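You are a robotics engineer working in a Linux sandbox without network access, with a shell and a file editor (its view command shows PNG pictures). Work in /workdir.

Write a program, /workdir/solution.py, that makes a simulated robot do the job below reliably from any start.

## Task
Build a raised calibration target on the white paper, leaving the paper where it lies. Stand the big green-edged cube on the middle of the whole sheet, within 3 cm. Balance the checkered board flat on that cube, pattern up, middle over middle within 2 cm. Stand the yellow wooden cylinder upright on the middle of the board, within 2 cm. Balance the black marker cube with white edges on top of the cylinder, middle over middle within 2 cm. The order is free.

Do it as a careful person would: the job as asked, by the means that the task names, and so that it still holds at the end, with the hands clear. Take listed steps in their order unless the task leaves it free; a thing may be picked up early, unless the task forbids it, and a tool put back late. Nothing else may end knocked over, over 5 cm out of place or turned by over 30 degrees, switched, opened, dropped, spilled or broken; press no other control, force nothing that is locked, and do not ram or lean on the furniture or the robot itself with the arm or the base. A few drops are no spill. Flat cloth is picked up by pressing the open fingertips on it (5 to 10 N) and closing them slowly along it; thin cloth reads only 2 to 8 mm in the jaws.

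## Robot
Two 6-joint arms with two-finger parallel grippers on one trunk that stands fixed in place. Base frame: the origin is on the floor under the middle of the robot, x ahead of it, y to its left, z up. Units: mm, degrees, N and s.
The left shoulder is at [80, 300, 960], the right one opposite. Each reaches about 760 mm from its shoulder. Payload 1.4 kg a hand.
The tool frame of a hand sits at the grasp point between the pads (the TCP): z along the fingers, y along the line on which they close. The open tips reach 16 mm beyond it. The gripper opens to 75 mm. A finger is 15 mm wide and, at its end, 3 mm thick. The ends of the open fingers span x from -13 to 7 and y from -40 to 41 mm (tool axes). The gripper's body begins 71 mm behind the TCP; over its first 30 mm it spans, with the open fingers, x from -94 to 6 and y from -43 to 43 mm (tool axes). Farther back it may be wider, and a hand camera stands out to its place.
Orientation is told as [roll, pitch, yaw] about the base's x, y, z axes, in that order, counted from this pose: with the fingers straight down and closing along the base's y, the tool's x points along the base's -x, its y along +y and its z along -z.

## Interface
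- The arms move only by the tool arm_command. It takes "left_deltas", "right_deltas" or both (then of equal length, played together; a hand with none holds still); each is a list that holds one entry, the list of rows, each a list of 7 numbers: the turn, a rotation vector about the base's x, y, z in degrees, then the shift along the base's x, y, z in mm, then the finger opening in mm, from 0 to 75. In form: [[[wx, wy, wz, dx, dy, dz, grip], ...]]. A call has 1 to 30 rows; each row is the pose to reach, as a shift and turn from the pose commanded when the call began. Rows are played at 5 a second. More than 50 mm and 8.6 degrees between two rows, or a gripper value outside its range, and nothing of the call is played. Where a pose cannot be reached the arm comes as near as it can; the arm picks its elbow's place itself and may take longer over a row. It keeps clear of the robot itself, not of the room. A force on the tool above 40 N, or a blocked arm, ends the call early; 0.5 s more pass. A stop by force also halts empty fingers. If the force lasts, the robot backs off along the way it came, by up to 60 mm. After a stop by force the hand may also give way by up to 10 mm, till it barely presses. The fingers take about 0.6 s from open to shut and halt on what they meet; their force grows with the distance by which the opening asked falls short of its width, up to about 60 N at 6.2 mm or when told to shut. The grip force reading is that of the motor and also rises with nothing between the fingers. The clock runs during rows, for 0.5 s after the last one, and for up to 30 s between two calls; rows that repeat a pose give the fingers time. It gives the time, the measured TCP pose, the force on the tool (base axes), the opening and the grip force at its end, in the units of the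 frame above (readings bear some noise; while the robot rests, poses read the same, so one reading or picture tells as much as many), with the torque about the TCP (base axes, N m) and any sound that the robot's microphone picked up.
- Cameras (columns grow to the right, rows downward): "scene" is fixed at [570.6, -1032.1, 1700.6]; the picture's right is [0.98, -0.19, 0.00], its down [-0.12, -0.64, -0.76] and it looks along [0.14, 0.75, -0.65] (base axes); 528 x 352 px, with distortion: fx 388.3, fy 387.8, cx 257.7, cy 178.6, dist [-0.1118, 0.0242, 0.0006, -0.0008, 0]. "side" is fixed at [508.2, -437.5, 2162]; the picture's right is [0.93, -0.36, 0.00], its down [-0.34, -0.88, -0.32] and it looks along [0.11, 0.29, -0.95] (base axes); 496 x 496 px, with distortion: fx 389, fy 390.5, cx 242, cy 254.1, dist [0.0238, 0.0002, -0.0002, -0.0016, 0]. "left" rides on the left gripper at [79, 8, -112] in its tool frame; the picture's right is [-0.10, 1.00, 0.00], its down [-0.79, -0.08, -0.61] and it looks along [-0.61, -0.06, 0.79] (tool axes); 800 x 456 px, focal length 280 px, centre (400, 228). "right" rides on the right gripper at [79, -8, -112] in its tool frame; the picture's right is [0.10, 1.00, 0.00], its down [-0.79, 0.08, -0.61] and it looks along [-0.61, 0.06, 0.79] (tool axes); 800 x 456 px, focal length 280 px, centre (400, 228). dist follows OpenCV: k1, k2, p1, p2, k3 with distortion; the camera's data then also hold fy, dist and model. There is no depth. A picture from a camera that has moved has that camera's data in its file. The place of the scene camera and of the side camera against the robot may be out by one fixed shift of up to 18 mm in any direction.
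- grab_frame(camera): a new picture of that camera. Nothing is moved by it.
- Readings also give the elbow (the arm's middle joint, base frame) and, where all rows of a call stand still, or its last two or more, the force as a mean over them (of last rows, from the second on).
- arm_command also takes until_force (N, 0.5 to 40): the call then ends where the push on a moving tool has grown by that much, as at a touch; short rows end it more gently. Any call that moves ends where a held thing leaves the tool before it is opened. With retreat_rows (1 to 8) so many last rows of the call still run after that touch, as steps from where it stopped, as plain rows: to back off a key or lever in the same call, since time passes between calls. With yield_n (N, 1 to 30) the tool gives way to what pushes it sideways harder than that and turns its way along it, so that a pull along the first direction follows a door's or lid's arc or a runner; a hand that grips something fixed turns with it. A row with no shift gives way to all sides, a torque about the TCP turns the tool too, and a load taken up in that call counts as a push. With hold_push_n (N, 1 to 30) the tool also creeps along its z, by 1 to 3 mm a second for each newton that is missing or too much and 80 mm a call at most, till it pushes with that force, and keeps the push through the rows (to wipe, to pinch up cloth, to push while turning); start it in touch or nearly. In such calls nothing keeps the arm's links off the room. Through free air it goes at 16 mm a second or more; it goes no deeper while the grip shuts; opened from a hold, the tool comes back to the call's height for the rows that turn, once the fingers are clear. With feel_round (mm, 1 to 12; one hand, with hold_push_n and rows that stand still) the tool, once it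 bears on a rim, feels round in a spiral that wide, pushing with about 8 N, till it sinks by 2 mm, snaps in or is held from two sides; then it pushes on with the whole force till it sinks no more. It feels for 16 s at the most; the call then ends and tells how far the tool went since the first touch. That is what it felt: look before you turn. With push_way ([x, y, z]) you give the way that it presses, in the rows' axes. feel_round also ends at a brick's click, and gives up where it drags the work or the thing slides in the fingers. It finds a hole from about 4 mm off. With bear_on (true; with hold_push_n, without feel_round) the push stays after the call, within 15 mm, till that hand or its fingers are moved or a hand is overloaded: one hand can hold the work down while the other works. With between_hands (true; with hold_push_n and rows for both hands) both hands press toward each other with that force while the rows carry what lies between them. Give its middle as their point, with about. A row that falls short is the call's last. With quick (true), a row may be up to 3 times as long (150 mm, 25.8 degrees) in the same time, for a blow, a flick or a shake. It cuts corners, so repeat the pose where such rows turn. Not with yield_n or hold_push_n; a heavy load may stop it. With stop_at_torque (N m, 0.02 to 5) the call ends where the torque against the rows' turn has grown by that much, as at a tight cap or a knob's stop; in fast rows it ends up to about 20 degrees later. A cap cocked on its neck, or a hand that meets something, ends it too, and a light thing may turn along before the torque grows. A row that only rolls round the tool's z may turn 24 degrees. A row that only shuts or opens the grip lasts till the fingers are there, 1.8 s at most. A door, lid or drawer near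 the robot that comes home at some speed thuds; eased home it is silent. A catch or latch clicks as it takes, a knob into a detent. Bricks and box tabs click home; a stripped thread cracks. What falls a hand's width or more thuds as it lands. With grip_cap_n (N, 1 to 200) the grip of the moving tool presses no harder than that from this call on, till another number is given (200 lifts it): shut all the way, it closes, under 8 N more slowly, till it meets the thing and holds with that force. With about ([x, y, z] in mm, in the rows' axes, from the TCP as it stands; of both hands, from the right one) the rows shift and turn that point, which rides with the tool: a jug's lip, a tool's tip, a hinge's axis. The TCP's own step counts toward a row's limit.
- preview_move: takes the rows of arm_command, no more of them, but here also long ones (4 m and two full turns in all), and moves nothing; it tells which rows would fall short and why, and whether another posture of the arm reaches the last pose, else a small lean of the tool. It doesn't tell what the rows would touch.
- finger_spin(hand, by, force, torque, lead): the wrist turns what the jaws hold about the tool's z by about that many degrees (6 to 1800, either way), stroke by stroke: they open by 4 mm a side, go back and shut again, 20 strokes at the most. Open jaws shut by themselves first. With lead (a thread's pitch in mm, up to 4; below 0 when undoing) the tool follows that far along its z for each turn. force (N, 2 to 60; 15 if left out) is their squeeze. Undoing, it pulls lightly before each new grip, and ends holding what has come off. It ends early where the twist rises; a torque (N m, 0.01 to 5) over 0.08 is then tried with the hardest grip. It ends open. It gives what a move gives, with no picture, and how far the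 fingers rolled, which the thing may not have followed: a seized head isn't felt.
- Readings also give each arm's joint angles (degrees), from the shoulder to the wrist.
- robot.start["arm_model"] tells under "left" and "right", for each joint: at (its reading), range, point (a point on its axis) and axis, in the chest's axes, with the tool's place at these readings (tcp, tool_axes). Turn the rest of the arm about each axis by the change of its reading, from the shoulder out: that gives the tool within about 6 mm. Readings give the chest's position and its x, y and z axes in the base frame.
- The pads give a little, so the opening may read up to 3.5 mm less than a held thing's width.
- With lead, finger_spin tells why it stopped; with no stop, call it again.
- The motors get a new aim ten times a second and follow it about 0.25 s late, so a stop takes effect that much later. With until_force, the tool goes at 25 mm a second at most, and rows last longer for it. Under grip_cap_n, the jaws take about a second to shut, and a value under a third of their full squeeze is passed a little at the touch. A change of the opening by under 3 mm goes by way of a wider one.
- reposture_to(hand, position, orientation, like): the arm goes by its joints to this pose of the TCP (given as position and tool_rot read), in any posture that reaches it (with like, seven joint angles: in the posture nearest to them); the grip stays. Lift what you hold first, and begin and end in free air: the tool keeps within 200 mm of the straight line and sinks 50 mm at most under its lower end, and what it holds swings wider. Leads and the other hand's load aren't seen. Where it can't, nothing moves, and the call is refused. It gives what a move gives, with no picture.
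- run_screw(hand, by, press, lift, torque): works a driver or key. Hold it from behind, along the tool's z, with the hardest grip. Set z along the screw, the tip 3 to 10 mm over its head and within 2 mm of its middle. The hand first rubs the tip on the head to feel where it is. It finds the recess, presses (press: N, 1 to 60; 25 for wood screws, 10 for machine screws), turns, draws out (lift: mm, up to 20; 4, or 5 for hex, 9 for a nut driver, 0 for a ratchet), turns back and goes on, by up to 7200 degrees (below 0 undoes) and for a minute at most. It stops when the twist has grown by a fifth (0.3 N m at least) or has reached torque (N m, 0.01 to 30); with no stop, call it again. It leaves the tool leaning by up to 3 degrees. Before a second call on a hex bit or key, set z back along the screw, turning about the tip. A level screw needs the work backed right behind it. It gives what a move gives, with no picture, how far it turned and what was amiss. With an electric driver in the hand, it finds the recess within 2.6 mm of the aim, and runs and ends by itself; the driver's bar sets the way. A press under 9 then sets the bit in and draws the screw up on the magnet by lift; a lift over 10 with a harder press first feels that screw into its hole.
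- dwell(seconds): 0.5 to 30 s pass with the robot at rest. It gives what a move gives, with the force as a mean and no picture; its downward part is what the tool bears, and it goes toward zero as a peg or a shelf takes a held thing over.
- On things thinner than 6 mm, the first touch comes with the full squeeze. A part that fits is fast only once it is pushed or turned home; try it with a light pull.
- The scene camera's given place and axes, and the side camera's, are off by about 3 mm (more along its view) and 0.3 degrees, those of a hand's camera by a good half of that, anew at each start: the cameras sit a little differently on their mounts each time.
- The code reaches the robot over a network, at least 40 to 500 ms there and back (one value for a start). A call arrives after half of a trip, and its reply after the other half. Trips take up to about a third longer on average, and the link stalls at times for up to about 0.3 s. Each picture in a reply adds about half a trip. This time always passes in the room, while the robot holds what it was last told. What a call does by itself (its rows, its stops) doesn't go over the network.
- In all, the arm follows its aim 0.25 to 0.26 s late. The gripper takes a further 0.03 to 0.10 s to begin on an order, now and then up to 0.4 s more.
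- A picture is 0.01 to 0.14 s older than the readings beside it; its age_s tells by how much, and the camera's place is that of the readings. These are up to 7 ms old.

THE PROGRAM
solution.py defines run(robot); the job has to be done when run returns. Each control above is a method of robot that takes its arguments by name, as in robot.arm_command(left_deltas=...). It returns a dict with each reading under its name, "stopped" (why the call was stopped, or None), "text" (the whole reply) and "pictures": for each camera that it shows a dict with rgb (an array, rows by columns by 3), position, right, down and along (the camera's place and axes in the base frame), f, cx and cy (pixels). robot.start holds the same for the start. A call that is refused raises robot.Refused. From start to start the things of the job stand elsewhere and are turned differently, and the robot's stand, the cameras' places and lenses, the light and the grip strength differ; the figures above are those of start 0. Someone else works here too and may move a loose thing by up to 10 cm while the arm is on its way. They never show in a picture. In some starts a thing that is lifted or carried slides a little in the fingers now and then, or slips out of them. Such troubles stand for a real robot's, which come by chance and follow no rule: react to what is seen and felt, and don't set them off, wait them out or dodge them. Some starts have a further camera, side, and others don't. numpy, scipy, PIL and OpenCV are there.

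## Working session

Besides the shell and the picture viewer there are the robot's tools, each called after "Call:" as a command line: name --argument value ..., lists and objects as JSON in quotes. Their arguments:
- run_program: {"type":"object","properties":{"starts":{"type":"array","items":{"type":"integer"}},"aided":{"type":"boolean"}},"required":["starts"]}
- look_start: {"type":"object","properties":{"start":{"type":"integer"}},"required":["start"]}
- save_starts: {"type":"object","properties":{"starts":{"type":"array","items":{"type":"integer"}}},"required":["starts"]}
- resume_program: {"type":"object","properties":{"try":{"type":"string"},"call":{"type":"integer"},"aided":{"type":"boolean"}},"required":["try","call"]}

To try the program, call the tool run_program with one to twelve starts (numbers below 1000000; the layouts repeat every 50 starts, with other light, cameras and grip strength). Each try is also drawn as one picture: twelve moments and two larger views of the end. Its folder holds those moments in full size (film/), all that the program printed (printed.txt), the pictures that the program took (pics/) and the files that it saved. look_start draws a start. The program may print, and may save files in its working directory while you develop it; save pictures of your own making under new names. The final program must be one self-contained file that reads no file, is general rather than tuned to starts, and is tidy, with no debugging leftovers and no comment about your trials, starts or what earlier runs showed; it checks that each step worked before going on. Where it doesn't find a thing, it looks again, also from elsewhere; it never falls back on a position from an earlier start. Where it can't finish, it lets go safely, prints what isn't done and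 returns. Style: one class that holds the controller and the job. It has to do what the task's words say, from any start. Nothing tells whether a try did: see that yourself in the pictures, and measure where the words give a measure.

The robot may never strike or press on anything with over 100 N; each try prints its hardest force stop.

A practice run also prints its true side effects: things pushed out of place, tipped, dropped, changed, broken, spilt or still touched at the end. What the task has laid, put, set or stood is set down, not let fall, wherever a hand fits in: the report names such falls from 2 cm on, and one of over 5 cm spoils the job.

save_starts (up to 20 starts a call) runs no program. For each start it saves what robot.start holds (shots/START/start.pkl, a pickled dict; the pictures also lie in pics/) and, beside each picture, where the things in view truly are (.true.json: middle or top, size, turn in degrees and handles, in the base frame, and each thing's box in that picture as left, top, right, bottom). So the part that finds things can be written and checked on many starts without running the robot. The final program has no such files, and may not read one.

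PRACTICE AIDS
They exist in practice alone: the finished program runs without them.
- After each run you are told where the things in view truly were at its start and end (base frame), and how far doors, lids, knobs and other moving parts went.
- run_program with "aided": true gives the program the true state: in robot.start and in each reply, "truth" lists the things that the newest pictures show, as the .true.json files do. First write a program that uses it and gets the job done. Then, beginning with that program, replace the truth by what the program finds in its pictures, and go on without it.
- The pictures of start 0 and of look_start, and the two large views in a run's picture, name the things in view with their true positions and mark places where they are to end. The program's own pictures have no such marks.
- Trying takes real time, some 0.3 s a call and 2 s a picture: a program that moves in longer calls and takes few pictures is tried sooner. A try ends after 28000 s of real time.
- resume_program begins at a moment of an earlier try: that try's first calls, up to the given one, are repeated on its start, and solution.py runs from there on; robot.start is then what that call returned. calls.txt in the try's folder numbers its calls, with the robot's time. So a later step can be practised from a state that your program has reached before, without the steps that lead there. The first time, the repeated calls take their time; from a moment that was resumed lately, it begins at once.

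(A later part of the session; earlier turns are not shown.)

```bash
cd /workdir/dev; cat p6_job.py; cat devwrap.py; cat load.py; cat b1.py t4.py t5.py
```

```text
    # ------------------------------------------------------------ finding things

    def look_at(self, point, *wanted, hands=SIDE):
        """Looks at a point with the free hand that sees it best. Gives the names of the things seen."""
        views = {hand: self.viewpoint(hand, point) for hand in hands if hand not in self.held}
        hand = min(views, key=lambda hand: views[hand][1], default=None)
        if hand is None or views[hand][1] == np.inf:
            return set()
        self.travel(hand, views[hand][0])
        return self.look(hand, *wanted)

    def sweep(self, wanted, points):
        """Looks at one point after the other until the wanted things have been seen."""
        missing = set(wanted)
        for point in points:
            if missing:
                missing -= self.look_at(np.array([*point, BENCH_Z + 20][:3]), *missing)
        return missing

    def find(self, name):
        """Looks for a thing where it should be, then round about, then all over the bench."""
        near = [self.things[name][:3, 3]] if name in self.things else []
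        near += [place[:2] + step for place in near for step in ((0, 0), (-90, 0), (0, 110), (0, -110), (110, 0))]
        if self.sweep([name], near + SEARCH_POINTS):
            self.things.pop(name, None)
            raise RuntimeError(f"the {LABEL[name]} is not to be seen")

    def find_edge(self):
        """Measures the bench's front edge, beside the board."""
        nearest = min(pose[0, 3] for pose in self.things.values())
        for ahead, aside in product((0, 50, -50), (0, 120, -80)):
            x = self.edge + 20 if self.edge > NEAREST_EDGE else nearest - 20
            if "edge" in self.look_at(np.array([x - ahead, self.things["board"][1, 3] + aside, BENCH_Z]), "edge"):
                return
        raise RuntimeError("the bench's front edge is not to be seen")

    def survey(self):
        """Raises the hands, then calibrates both arms while they look the bench over."""
        for hand in SIDE:
            self.glide(hand, rise(110) @ self.tool(hand), FAST)
            self.follow(hand, joint_path(self.joints(hand), PARKED[hand]), FAST)
        for hand, side in SIDE.items():
            for x, y in SURVEY_POINTS:
                self.look_at(np.array([x, y * side, BENCH_Z]), hands=[hand])
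            self.park(hand)

    # ------------------------------------------------------------ handling things

    def holds(self, hand, name):
        return -7 < self.width(hand) - GRIP_WIDTH[name] < 6

    def stays(self, hand, name, before):
        """Looks at a thing again, with the other hand if need be; False if it is no longer at `before`."""
        if name not in self.look(hand, name):
            if name not in self.look_at(before[:3, 3], name, hands=[OTHER[hand]]):
                raise RuntimeError(f"the {LABEL[name]} is not where it was")
            self.park(OTHER[hand])
        step = step_between(before, likest(name, self.things[name], before))
        return np.linalg.norm(step[:3]) < 8 and np.linalg.norm(step[3:]) < 6

    def following(self, name, before):
        """The motion that takes a thing from where it was thought to be to where it is."""
        return likest(name, self.things[name], before) @ inverse(before)

    def pull_board(self, plan):
        """Draws the board over the front edge."""
        hand, (start, end), before = plan["hand"], plan["stroke"], self.things["board"]
        self.park(OTHER[hand])
        self.travel(hand, self.joints_for(hand, rise(HOOK_LIFT) @ start))
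        if not self.stays(hand, "board", before):
            return
        start = self.following("board", before) @ start
        self.glide_exactly(hand, rise(18) @ start, SLOW, 4)
        self.glide_exactly(hand, start, CREEPING)
        self.glide_exactly(hand, end, SLOW, 3.5)
        self.glide(hand, shift([6, 0, 2]) @ end, SLOW)
        self.assume("board", self.resting("board", end @ inverse(shift([-HOOK_GAP, 0, 0]) @ start) @ before),
                    [10, 10, 0.4, 0.25, 0.25, 6])
        self.doubted.add("board")
        self.glide(hand, shift([6, 0, HOOK_LIFT]) @ end, SLOW)
        self.find_edge()

    def pick(self, plan):
        """Takes a thing and lifts it; False if it has been moved and the plan is out of date."""
        hand, name, tool = plan["hand"], plan["name"], plan["tool"]
        before = self.things[name]
        self.park(OTHER[hand])
        self.set_fingers(hand, APPROACH_WIDTH[name])
        above = rise(BACK_OFF if name == "board" else 0)
        self.travel(hand, within_limits(self.joints_for(hand, above @ tool @ rise(-BACK_OFF))))
        if not self.stays(hand, name, before):
            return False
        self.glide_exactly(hand, self.following(name, before) @ tool @ rise(-BACK_OFF + 10), SLOW, 4)
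        self.glide_exactly(hand, self.following(name, before) @ tool, SLOW)
        if name != "board" and not self.stays(hand, name, before):
            self.glide(hand, self.tool(hand) @ rise(-BACK_OFF), SLOW)
            return False
        seat = inverse(self.tool(hand)) @ likest(name, self.things[name], tool @ inverse(plan["grip"]))
        hold = inverse(plan["grip"])
        hold[[0, 2], 3] = seat[[0, 2], 3]
        self.set_fingers(hand, *np.linspace(APPROACH_WIDTH[name], GRIP_WIDTH[name] - 8, 6)[1:], 0, 0)
        self.held[hand] = name, inverse(hold)
        del self.things[name]
        sunk = max(BENCH_Z - bottom_of(name, self.scene()[name]), 0)
        self.glide(hand, rise(LIFT + sunk) @ self.tool(hand), SLOW)
        if not self.holds(hand, name):
            raise RuntimeError(f"the {LABEL[name]} is not in the fingers")
        return True

    def check_grip(self, hand, *wanted):
        """Sees how the thing sits in the fingers; the other hand looks for what this one cannot see."""
        name = self.held[hand][0]
        if not self.holds(hand, name):
            raise RuntimeError(f"the {LABEL[name]} has left the fingers")
        missing = {name, *wanted} - self.look(hand, *wanted)
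        if missing:
            point = self.scene()[name][:3, 3] - [0, 0, 0 if name in missing else 40]
            missing -= self.look_at(point, *wanted, hands=[OTHER[hand]])
        return missing

    def aim(self, hand, targets):
        """The one of the targets on which the thing is easiest to set down as it is held."""
        name, grip = self.held[hand]
        ease, target = self.place_options(hand, name, targets, grip[None], self.world(hand, parked=True))
        if ease[0] < 0:
            raise RuntimeError(f"the {LABEL[name]} cannot be set down as it is held")
        return target[0]

    def place(self, hand, spare_places=None):
        """Sets the held thing down on the tower or on one of the spare places."""
        name, on_tower = self.held[hand][0], spare_places is None
        self.park(OTHER[hand])
        target = self.aim(hand, self.tower_targets(name) if on_tower else spare_places)
        self.travel(hand, within_limits(self.joints_for(hand, rise(LIFT) @ target @ self.held[hand][1])))
        wanted = [SUPPORT[name]] * on_tower
        for _ in range(4):
            if self.check_grip(hand, *wanted) - {name} or (on_tower and self.next_layer() != name):
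                raise RuntimeError(f"the {LABEL[SUPPORT[name]]} is not where it was")
            options = self.tower_targets(name) if on_tower else spare_places
            near = np.argsort([np.linalg.norm(step_between(target, option)) for option in options])[:3]
            target, wanted = self.aim(hand, options[near]), []
            miss = step_between(self.scene()[name], rise(HOVER) @ target)
            if np.hypot(*miss[:2]) < 4 and abs(miss[2]) < 6 and np.linalg.norm(miss[3:]) < 2.5:
                break
            if np.hypot(*miss[:2]) > 30:
                raise RuntimeError(f"the place for the {LABEL[name]} has moved")
            self.glide_exactly(hand, rise(HOVER) @ target @ self.held[hand][1], SLOW)
        self.set_down(hand, target)
        self.placings[name] += on_tower

    def set_down(self, hand, target):
        """Lowers the held thing until what is under it bears it, lets go and draws back."""
        name, grip = self.held[hand]
        self.glide(hand, rise(-1.5) @ target @ grip, CREEPING)
        for _ in range(3):
            self.glide(hand, rise(-1.5) @ target @ grip, CREEPING, bearing_load=False)
            if self.scene()[name][2, 3] < target[2, 3] + 2:
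                break
        pose = self.scene()[name]
        self.set_fingers(hand, *np.linspace(GRIP_WIDTH[name] - 2, APPROACH_WIDTH[name], 5), APPROACH_WIDTH[name])
        del self.held[hand]
        self.assume(name, self.resting(name, pose), [4, 4, 0.4, 0.25, 0.25, 4])
        self.doubted.add(name)
        self.failed_placings = 0
        self.glide(hand, self.tool(hand) @ rise(-BACK_OFF), SLOW)
        self.look(hand)

    # ------------------------------------------------------------ the job

    def burden(self, name):
        """The layer that rests on a thing, if there is one."""
        lower = self.things[name]
        for other, pose in self.things.items():
            if other in LAYERS and other != name and abs(bottom_of(other, pose) - top_of(name, lower)) < 6 \
                    and thing_distance(name, lower, np.r_[pose[:2, 3], lower[2, 3]]) < 3:
                return other
        return None

    def offset(self, name):
        """How far a layer is from the middle of its support; infinite if it does not stand on it."""
        below = SUPPORT.get(name)
        if name not in self.things or below not in self.things:
            return np.inf
        pose, support = likest(name, self.things[name], np.eye(4)), self.things[below]
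        offset = float(np.hypot(*(pose - support)[:2, 3]))
        stands = tilt(pose) < 8 and abs(bottom_of(name, pose) - top_of(below, support)) < 6 and offset < 60
        return offset if stands and (below == "paper" or self.offset(below) < np.inf) else np.inf

    def next_layer(self):
        """The lowest layer that is not good enough; it is held to a tighter limit while it is bare."""
        in_hand = [name for name, _ in self.held.values()]
        for name, upper in zip(LAYERS, LAYERS[1:] + (None,)):
            lenient = upper in in_hand or self.offset(upper) < np.inf or self.placings[name] > 2
            if self.offset(name) > (ALLOWED_OFFSET if lenient else WANTED_OFFSET)[name]:
                return name
        return None

    def work(self):
        """Does one step; False when nothing is left to do."""
        in_hand = [name for name, _ in self.held.values()]
        for name in (*reversed(LAYERS), "paper"):
            if name not in in_hand and (name not in self.things or name in self.doubted and not self.burden(name)):
                self.find(name)
        self.doubted.clear()
        if self.edge == NEAREST_EDGE:
            self.find_edge()
        name = self.next_layer()
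        for hand, (held, _) in self.held.items():
            self.place(hand, None if held == name and self.failed_placings < 3 else self.spare_places(held))
            return True
        if name is None:
            return False
        plan = self.plan_step(name)
        if plan["ease"] < 0.1:
            raise RuntimeError(f"no way to take the {LABEL[name]}")
        if "stroke" in plan:
            self.pull_board(plan)
        elif self.pick(plan):
            self.place(plan["hand"], plan["targets"] if plan.get("relay") else None)
        return True

    def recover(self):
        """After a setback: notes what has left the fingers, draws the hands back and doubts the tower."""
        self.unrest = min(self.unrest + 0.015, 0.1)
        self.doubted |= {name for name in LAYERS if self.offset(name) < np.inf}
        for hand, (name, _) in list(self.held.items()):
            pose = self.scene()[name]
            if not self.holds(hand, name):
                del self.held[hand]
                self.assume(name, self.resting(name, pose), ANYWHERE_FLAT)
                self.doubted.add(name)
            else:
                self.failed_placings += 1
                if bottom_of(name, pose) < self.level_under(name, pose) + LIFT - 10:
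                    self.glide(hand, rise(LIFT - 10) @ self.tool(hand), SLOW)
        for hand in SIDE:
            if hand not in self.held:
                self.withdraw(hand)

    def attempt(self, step, *arguments):
        """Runs a step; gives None and tells why if it meets a setback."""
        try:
            return step(*arguments) is not False
        except (RuntimeError, np.linalg.LinAlgError) as trouble:
            print(f"Setback: {trouble}.")
            return None

    def let_go(self, hand):
        """Leaves a held thing on a spare place or, failing that, on what is under it."""
        if hand in self.held:
            self.attempt(self.place, hand, self.spare_places(self.held[hand][0]))
        if hand in self.held:
            name = self.held[hand][0]
            pose = self.scene()[name]
            self.set_down(hand, rise(self.level_under(name, pose) - bottom_of(name, pose)) @ pose)

    def build(self):
        """Works until a last look shows the tower finished, or until nothing helps any more."""
        self.attempt(self.survey)
        checked, setbacks = False, 0
        for _ in range(45):
            busy = self.attempt(self.work)
            if busy is None:
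                setbacks += 1
                self.attempt(self.recover)
            if setbacks > 14 or (busy is False and checked):
                break
            checked = busy is False
            if checked:
                self.doubted.update(LAYERS)
        for step, hand in product((self.let_go, self.withdraw, self.park), SIDE):
            self.attempt(step, hand)
        self.report()

    def report(self):
        for name in LAYERS:
            offset, below = self.offset(name), LABEL[SUPPORT[name]]
            if offset == np.inf:
                print(f"Not done: the {LABEL[name]} is not stacked on the {below}.")
            else:
                verdict = "Done" if offset <= ALLOWED_OFFSET[name] else "Not done"
                print(f"{verdict}: the {LABEL[name]} is {offset:.0f} mm from the middle of the {below}.")


def run(robot):
    TowerBuilder(robot).build()


import pickle, time, traceback
np.set_printoptions(precision=1,suppress=True,linewidth=200)
def true_things(T):
    o={}
    for t in T or []:
        n={'calibration board':'board','marker cube':'marker','wooden cylinder':'cylinder','paper sheet':'paper','test cube':'green'}.get(t['name'])
        if n=='green' and t['size'][0]<50: n='blue' if t['size'][0]>35 else None
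        if n: o[n]=t
    return o
class Spy:
    def __init__(s,r): s.r=r; s.start=r.start; s.Refused=r.Refused; s.n=0; s.last=None
    def arm_command(s,**k): s.n+=1; return s.r.arm_command(**k)
    def grab_frame(s,**k): s.n+=1; s.last=s.r.grab_frame(**k); return s.last
class Dev(TowerBuilder):
    log=[]; k=0
    def say(s,*a): print('[%d %.0fs]'%(s.robot.n,s.reading['time_s']),*a,flush=True)
    def take_view(s,hand):
        s.view=super().take_view(hand)
        if s.k==0: print([k for k in s.robot.last])
        return s.view
    def follow(s,hand,path,speed,bearing_load=True):
        q0=s.joints(hand); a0=arm_joints(inverse(FOOT[hand])@s.command[hand])
        try: super().follow(hand,path,speed,bearing_load)
        finally:
            s.log.append(dict(hand=hand,path=path,speed=speed,q0=q0,a0=a0,q=s.joints(hand),a=arm_joints(inverse(FOOT[hand])@s.command[hand]),held=s.held.get(hand),sag=s.sag[hand].copy(),bl=bearing_load,raw=s.reading[hand+'_joint angles'],n=s.robot.n))
            pickle.dump(s.log,open('moves.pkl','wb'))
    def play(s,hand,poses,openings):
        try: super().play(hand,poses,openings)
        except RuntimeError:
            s.say('TROUBLE',s.reading['text'][:1500]); raise
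    def look(s,hand,*w):
        import copy
        state=copy.deepcopy({k:v for k,v in s.__dict__.items() if k not in ('robot','view','reading')}); state['reading']={k:v for k,v in s.reading.items() if k!='pictures'}
        held=dict(s.held); seen=super().look(hand,*w); T=true_things(s.robot.last.get('truth')); sc=s.scene(); o=''
        for n in SIZE:
            if n in seen:
                o+=' '+n[:3]
                if n in T: o+=str(sc[n][:3,3]-T[n]['centre'])+('t%d/%s'%(tilt(likest(n,sc[n],np.eye(4))),T[n].get('tilt')) if T[n].get('tilt') else '')
        for h,(n,g) in s.held.items(): o+=' grip%s'%step_between(inverse(held[h][1]),inverse(g))
        if 'edge' in seen: o+=' edge %.1f'%s.edge
        pic=s.robot.last['pictures'][hand]; im=pic['rgb'].copy()
        for n,p in sc.items():
            for j,(ch,e) in enumerate(edge_sets(s.view,n,p)):
                for u in project(s.view,e[:,:3])[0] if len(e) else []: cv2.circle(im,(int(round(u[0])),int(round(u[1]))),0,((255,0,0) if n in seen else (0,0,255)),-1)
        cv2.putText(im,'%d %s'%(s.k,hand),(5,445),0,.7,(255,255,0),2)
        cv2.imwrite('look%02d.jpg'%s.k,im[:,:,::-1],[cv2.IMWRITE_JPEG_QUALITY,92])
        pickle.dump(dict(state=state,hand=hand,wanted=w,pic=pic,truth=T),open('look%02d.pkl'%s.k,'wb'))
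        s.say('look%d'%s.k,hand[0],o); s.k+=1
        return seen
    def tell(s,tag,hand,tool):
        s.say('  ',tag,hand[0],'miss',step_between(tool,s.tool(hand)),'F',np.array(s.reading[hand+'_ft_force']).round(),'w',s.width(hand),'at',tool[:3,3].round(),'el %d'%s.joints(hand)[2])
    def glide(s,hand,tool,speed,bearing_load=True): super().glide(hand,tool,speed,bearing_load); s.tell('glide' if bearing_load else 'unload',hand,tool)
    def travel(s,hand,goal): super().travel(hand,goal); s.tell('travel',hand,s.links(hand,goal)[-1])
    def set_fingers(s,hand,*o): super().set_fingers(hand,*o); s.say('   fingers',hand[0],o[-1],s.width(hand),s.reading[hand+'_grip_force'])
    def plan_step(s,name):
        p=super().plan_step(name)
        if 'hand' not in p: s.say('NO PLAN',name); return p
        t=p['stroke'][0] if 'stroke' in p else p['tool']
        s.say('PLAN',p['name'],'pull' if 'stroke' in p else 'relay' if p.get('relay') else 'direct',p['hand'],'ease %.2f pitch %d heading %d'%(p['ease'],np.degrees(np.arccos(-t[2,2])),bearing(t[:3,2])),'offsets',np.array([s.offset(n) for n in LAYERS]),'grip',p['grip'][:3,3] if 'grip' in p else '')
        return p
def run(robot):
    b=Dev(Spy(robot))
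    b.build()
    b.say('END offsets',np.array([b.offset(n) for n in LAYERS]))
import pickle,sys,glob,json,time,os
D=os.path.dirname(os.path.abspath(__file__)) if '__file__' in globals() else '/workdir/dev'
exec(compile(''.join(open(f).read() for f in sorted(glob.glob('/workdir/dev/p[0-9]_*.py'))),'/workdir/v/all.py','exec'))
open('/workdir/v/all.py','w').write(''.join(open(f).read() for f in sorted(glob.glob('/workdir/dev/p[0-9]_*.py'))))
np.set_printoptions(precision=1,suppress=True,linewidth=170)
from mont import mont
def true_things(T):
    o={}
    for t in T:
        n={'calibration board':'board','marker cube':'marker','wooden cylinder':'cylinder','paper sheet':'paper','test cube':'green'}.get(t['name'])
        if n=='green' and t['size'][0]<50: n='blue' if t['size'][0]>35 else None
        if n=='paper':
            c=np.array(t['own_corners']); d=c[1]-c[0]+c[2]-c[3]; o[n]=shift(np.r_[t['centre'][:2],860.25])@about('z',bearing(d))
        elif n: o[n]=shift(t['centre'])@about('z',t.get('yaw',0))
    return o
def layout(n):
    T=[]
    for f in glob.glob(f'/workdir/shots/{n}/pics/*.true.json'):
        j=json.load(open(f)); T+=j if isinstance(j,list) else j.get('things',j.get('truth'))
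    return true_things(T)
def draw(rgb,view,things):
    im=cv2.resize(rgb,None,fx=2,fy=2,interpolation=cv2.INTER_CUBIC)
    for n,p in things.items():
        for k,(ch,e) in enumerate(edge_sets(view,n,p)):
            if len(e):
                for u in project(view,e[:,:3])[0]: cv2.circle(im,(int(u[0]*2+1),int(u[1]*2+1)),1,(255,0,0) if k==0 else (0,0,255),-1)
    return im
class R: pass
def restore(f,k=None):
    if k is not None: f=f'/workdir/runs/{f}/look{k:02d}.pkl'
    d=pickle.load(open(f,'rb')); b=TowerBuilder.__new__(TowerBuilder); b.__dict__.update(d['state']); r=R(); r.grab_frame=lambda camera:{'pictures':{camera:d['pic']}}; b.robot=r; b.note(b.reading) if 'measured' not in d['state'] else 0
    return b,d
def viewof(b,d):
    h=d['hand']; v=b.take_view(h); v['pose']=b.camera(h,b.joints(h),b.errors[h]); v['things']=b.scene(); return v
def crop(v,rgb,n,p,size=520,reach=4,label=''):
    u=project(v,carry_points(p,corners(n)))[0]; c=(u.min(0)+u.max(0))/2; h=np.ptp(u,axis=0).max()/2+14; z=size/2/h
    M=np.array([[z,0,size/2-z*c[0]],[0,z,size/2-z*c[1]]]); im=cv2.warpAffine(rgb,M,(size,size),flags=cv2.INTER_CUBIC)
    for ch,e in edge_sets(v,n,p):
        if len(e):
            f=match_edges(v,ch,e,reach)[0]; px=project(v,e[:,:3])[0]
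            for q,o,nn in zip(px,f,e[:,3:5]):
                a=tuple((M@[*q,1]).round().astype(int).tolist()); cv2.circle(im,a,1,(0,0,255) if np.isfinite(o) else (255,0,0),-1)
                if np.isfinite(o): cv2.circle(im,tuple((M@[*(q+nn*o),1]).round().astype(int).tolist()),1,(0,255,0),-1)
    j=judge_pose(v,n,p); cv2.putText(im,'%s s%.2f m%.2f'%(label,j['share'],j['merit']),(4,size-8),0,.6,(255,0,255),2)
    return im
# replay of stored looks with the present vision code
exec(open('load.py').read())
from multiprocessing import Pool
cv2.setNumThreads(1)
def one(f):
    b,d=restore(f); before=b.scene(); held={n:h for h,(n,g) in b.held.items()}; g0=dict(b.held); tv=b.take_view; V={}
    def take(h): V['v']=tv(h); return V['v']
    b.take_view=take; t=time.time(); seen=b.look(d['hand'],*d['wanted']); t=time.time()-t; v=V['v']; sc=b.scene(); T=d['truth']
    err={n:sc[n][:3,3]-T[n]['centre'] for n in seen if n in T}
    o=[]
    for n in sc:
        part=part_in_sight(v,n,sc[n]); dist=distance(sc[n],v['pose'])
        if n not in seen and not (n=="board" and held.get(n)==d["hand"]) and (n in held or n in d['wanted'] or part>0.7 and dist<350 and n in LAYERS): o.append('MISS %s%s(%.1f,%d)'%(n,'*'*(n in held),part,dist))
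    return f,d['hand'],err,held,o,t,{n:(tilt(likest(n,sc[n],np.eye(4))),T[n].get('tilt',0),distance(sc[n],v['pose'])) for n in err}
if __name__=='__main__':
    fs=sorted(f for r in sys.argv[1:] for f in glob.glob(f'/workdir/runs/{r}/look*.pkl'))
    with Pool(2) as p: res=p.map(one,fs)
    gauge={}; stats={}
    for f,h,err,held,o,t,tl in res:
        run=f.split('/')[-2]; k=int(f[-6:-4]) if f[-7]=='k' else int(f[-7:-4]); ref=[e for n,e in err.items() if n in ('board','green','paper','marker') and n not in held]
        if ref: gauge[run]=np.mean(ref,0)*[1,1,0]
        if k<8: continue
        for n,e in err.items():
            e=e-gauge[run]; stats.setdefault(n+'*'*(n in held),[]).append(np.r_[e,abs(tl[n][0]-tl[n][1])])
            if n!='blue' and (np.linalg.norm(e)>4.5 or abs(tl[n][0]-tl[n][1])>3): o.append('OFF %s%s %s t%d/%d d%d'%(n,'*'*(n in held),e,*tl[n]))
        if o: print(run,k,h[0],' '.join(o))
    for n,e in sorted(stats.items()): e=np.array(e); print(n,len(e),'mean',e.mean(0),'sd',e.std(0))
    print('time',np.percentile([r[5] for r in res],[50,90,100]))
exec(open('load.py').read())
class Fake:
    def __init__(s,n): s.start=pickle.load(open(f'/workdir/shots/{n}/start.pkl','rb'))
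def builder(n):
    b=TowerBuilder(Fake(n)); T=layout(n)
    if 'paper' not in T: T['paper']=standing('paper',(580,70),-92,860)
    b.things=T; b.edge=T['paper'][0,3]-251
    return b
def desc(p):
    if p['ease']<=-1: return 'none'
    t=p['tool']; return '%.2f %s p%d h%d'%(p['ease'],p['hand'][0],np.degrees(np.arccos(-t[2,2])),bearing(t[:3,2]))
if __name__=='__main__':
  print({k:len(v[0]) for k,v in GRIPS.items()})
  for n in range(30):
    b=builder(n); o=''; t=time.time()
    for name in LAYERS:
        tg=b.tower_targets(name)
        if name=='board':
            for dy in (0,):
              for yaw in (-90,-110,-70):
                p=b.plan_move(name,standing(name,(b.edge+16,b.things[name][1,3]+dy),yaw,860),tg); o+=' [%s]'%desc(p)
        else:
            p=b.plan_move(name,b.things[name],tg); o+=' | %s %s'%(name[:3],desc(p))
        b.things[name]=tg[0]
    print(n,int(b.edge),o,'%.1fs'%(time.time()-t))
exec(open('t4.py').read().split("if __name__")[0])
# dry run of the planner and the routes, without pictures
for n in map(int,sys.argv[1:]) if len(sys.argv)>1 else range(30):
    b=builder(n); o=''; t=time.time(); Q={h:PARKED[h].copy() for h in SIDE}; b.joints=lambda h:Q[h]
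    def go(h,T):
        global o
        q=T if T.shape==(6,) else within_limits(b.joints_for(h,T))
        try:
            p=b.route(h,q); o+=' z%d'%(b.links(h,p)[-1][:,2,3].max())
        except RuntimeError as e: o+=' NOROUTE'
        Q[h]=q
    try:
      for k in range(12):
        name=b.next_layer()
        if name is None: break
        p=b.plan_step(name); h=p['hand']; name=p['name']
        Q[OTHER[h]]=PARKED[OTHER[h]]
        if 'stroke' in p:
            s,e=p['stroke']; o+=' | pull %.2f %s p%d'%(p['ease'],h[0],np.degrees(np.arccos(-s[2,2]))); go(h,rise(50)@s)
            b.things['board']=standing('board',(b.edge+16,b.things['board'][1,3]),-90,860); Q[h]=b.joints_for(h,rise(50)@e)
        else:
            o+=' | %s%s %s'%(name[:3],'*' if p.get('relay') else '',desc(p))
            go(h,rise(60*(name=='board'))@p['tool']@rise(-60)); Q[h]=b.joints_for(h,rise(50 if name=='board' else 30)@p['tool']); b.held[h]=name,p['grip']; del b.things[name]
            tg=b.aim(h,p['targets']); go(h,rise(30)@tg@p['grip']); del b.held[h]; b.things[name]=tg; Q[h]=b.joints_for(h,tg@p['grip']@rise(-60))
            if p.get('relay'): o+=' ->%s'%tg[:2,3]
    except RuntimeError as e: o+=' FAIL %s'%e
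    print(n,o,'%.1fs'%(time.time()-t))
```

```bash
cd /workdir/runs; ls; grep -h -A14 TROUBLE 009_*/printed.txt | cut -c1-600 | head -120
```

```text
003_start0
004_start0
005_start1
005_start14
005_start3
006_start7
007_start0
008_start0
008_start1
009_start1
009_start2
009_start5
009_start7
010_start7
[139 282s] TROUBLE time_s: 281.5
left_position: [310.4, 508.9, 1036.6]
left_tool_rot: [0.1, -35.1, 39.8]
left_ft_force: [0.1, 0.2, -0.4]
left_ft_torque: [-0.02, -0.02, -0.01]
left_gripper_width: 51.8
left_grip_force: 0.0
left_joint angles: [-39.8, -9.9, 0.0, 105.0, 49.8, 90.2, 0.1]
left_elbow: [38.1, 283.3, 1219.5]
right_position: [609.1, -59.6, 1027.8]
right_tool_rot: [-6.8, -49.6, 4.2]
right_ft_force: [-2.5, -0.9, -0.1]
right_ft_torque: [0.02, -0.01, 0.03]
right_gripper_width: 0.0
right_grip_force: 37.7
--
[42 99s] TROUBLE time_s: 98.9
left_position: [726.9, 114.7, 914.3]
left_tool_rot: [3.5, -59.0, -34.3]
left_ft_force: [-0.5, -0.3, -0.5]
left_mean force: [-0.72, 0.24, 0.09]
left_ft_torque: [-0.05, -0.03, 0.02]
left_gripper_width: 60.1
left_grip_force: 14.7
left_joint angles: [12.7, 66.3, 0.0, 35.0, 20.9, 75.1, -11.3]
left_elbow: [317.8, 240.2, 1063.7]
left hand out of reach, approached as far as the arm can: row 1 (row 1: the arm is stretched; short by 0.0 mm and 3.0 degrees)
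right_position: [307.7, -509.7, 1035.8]
right_tool_rot: [0.1, -35.0, -39.9]
right_ft_force: [1.8, -0.6, 0.2]
right_mean force: [1.67, -0.83, 0.85]
```

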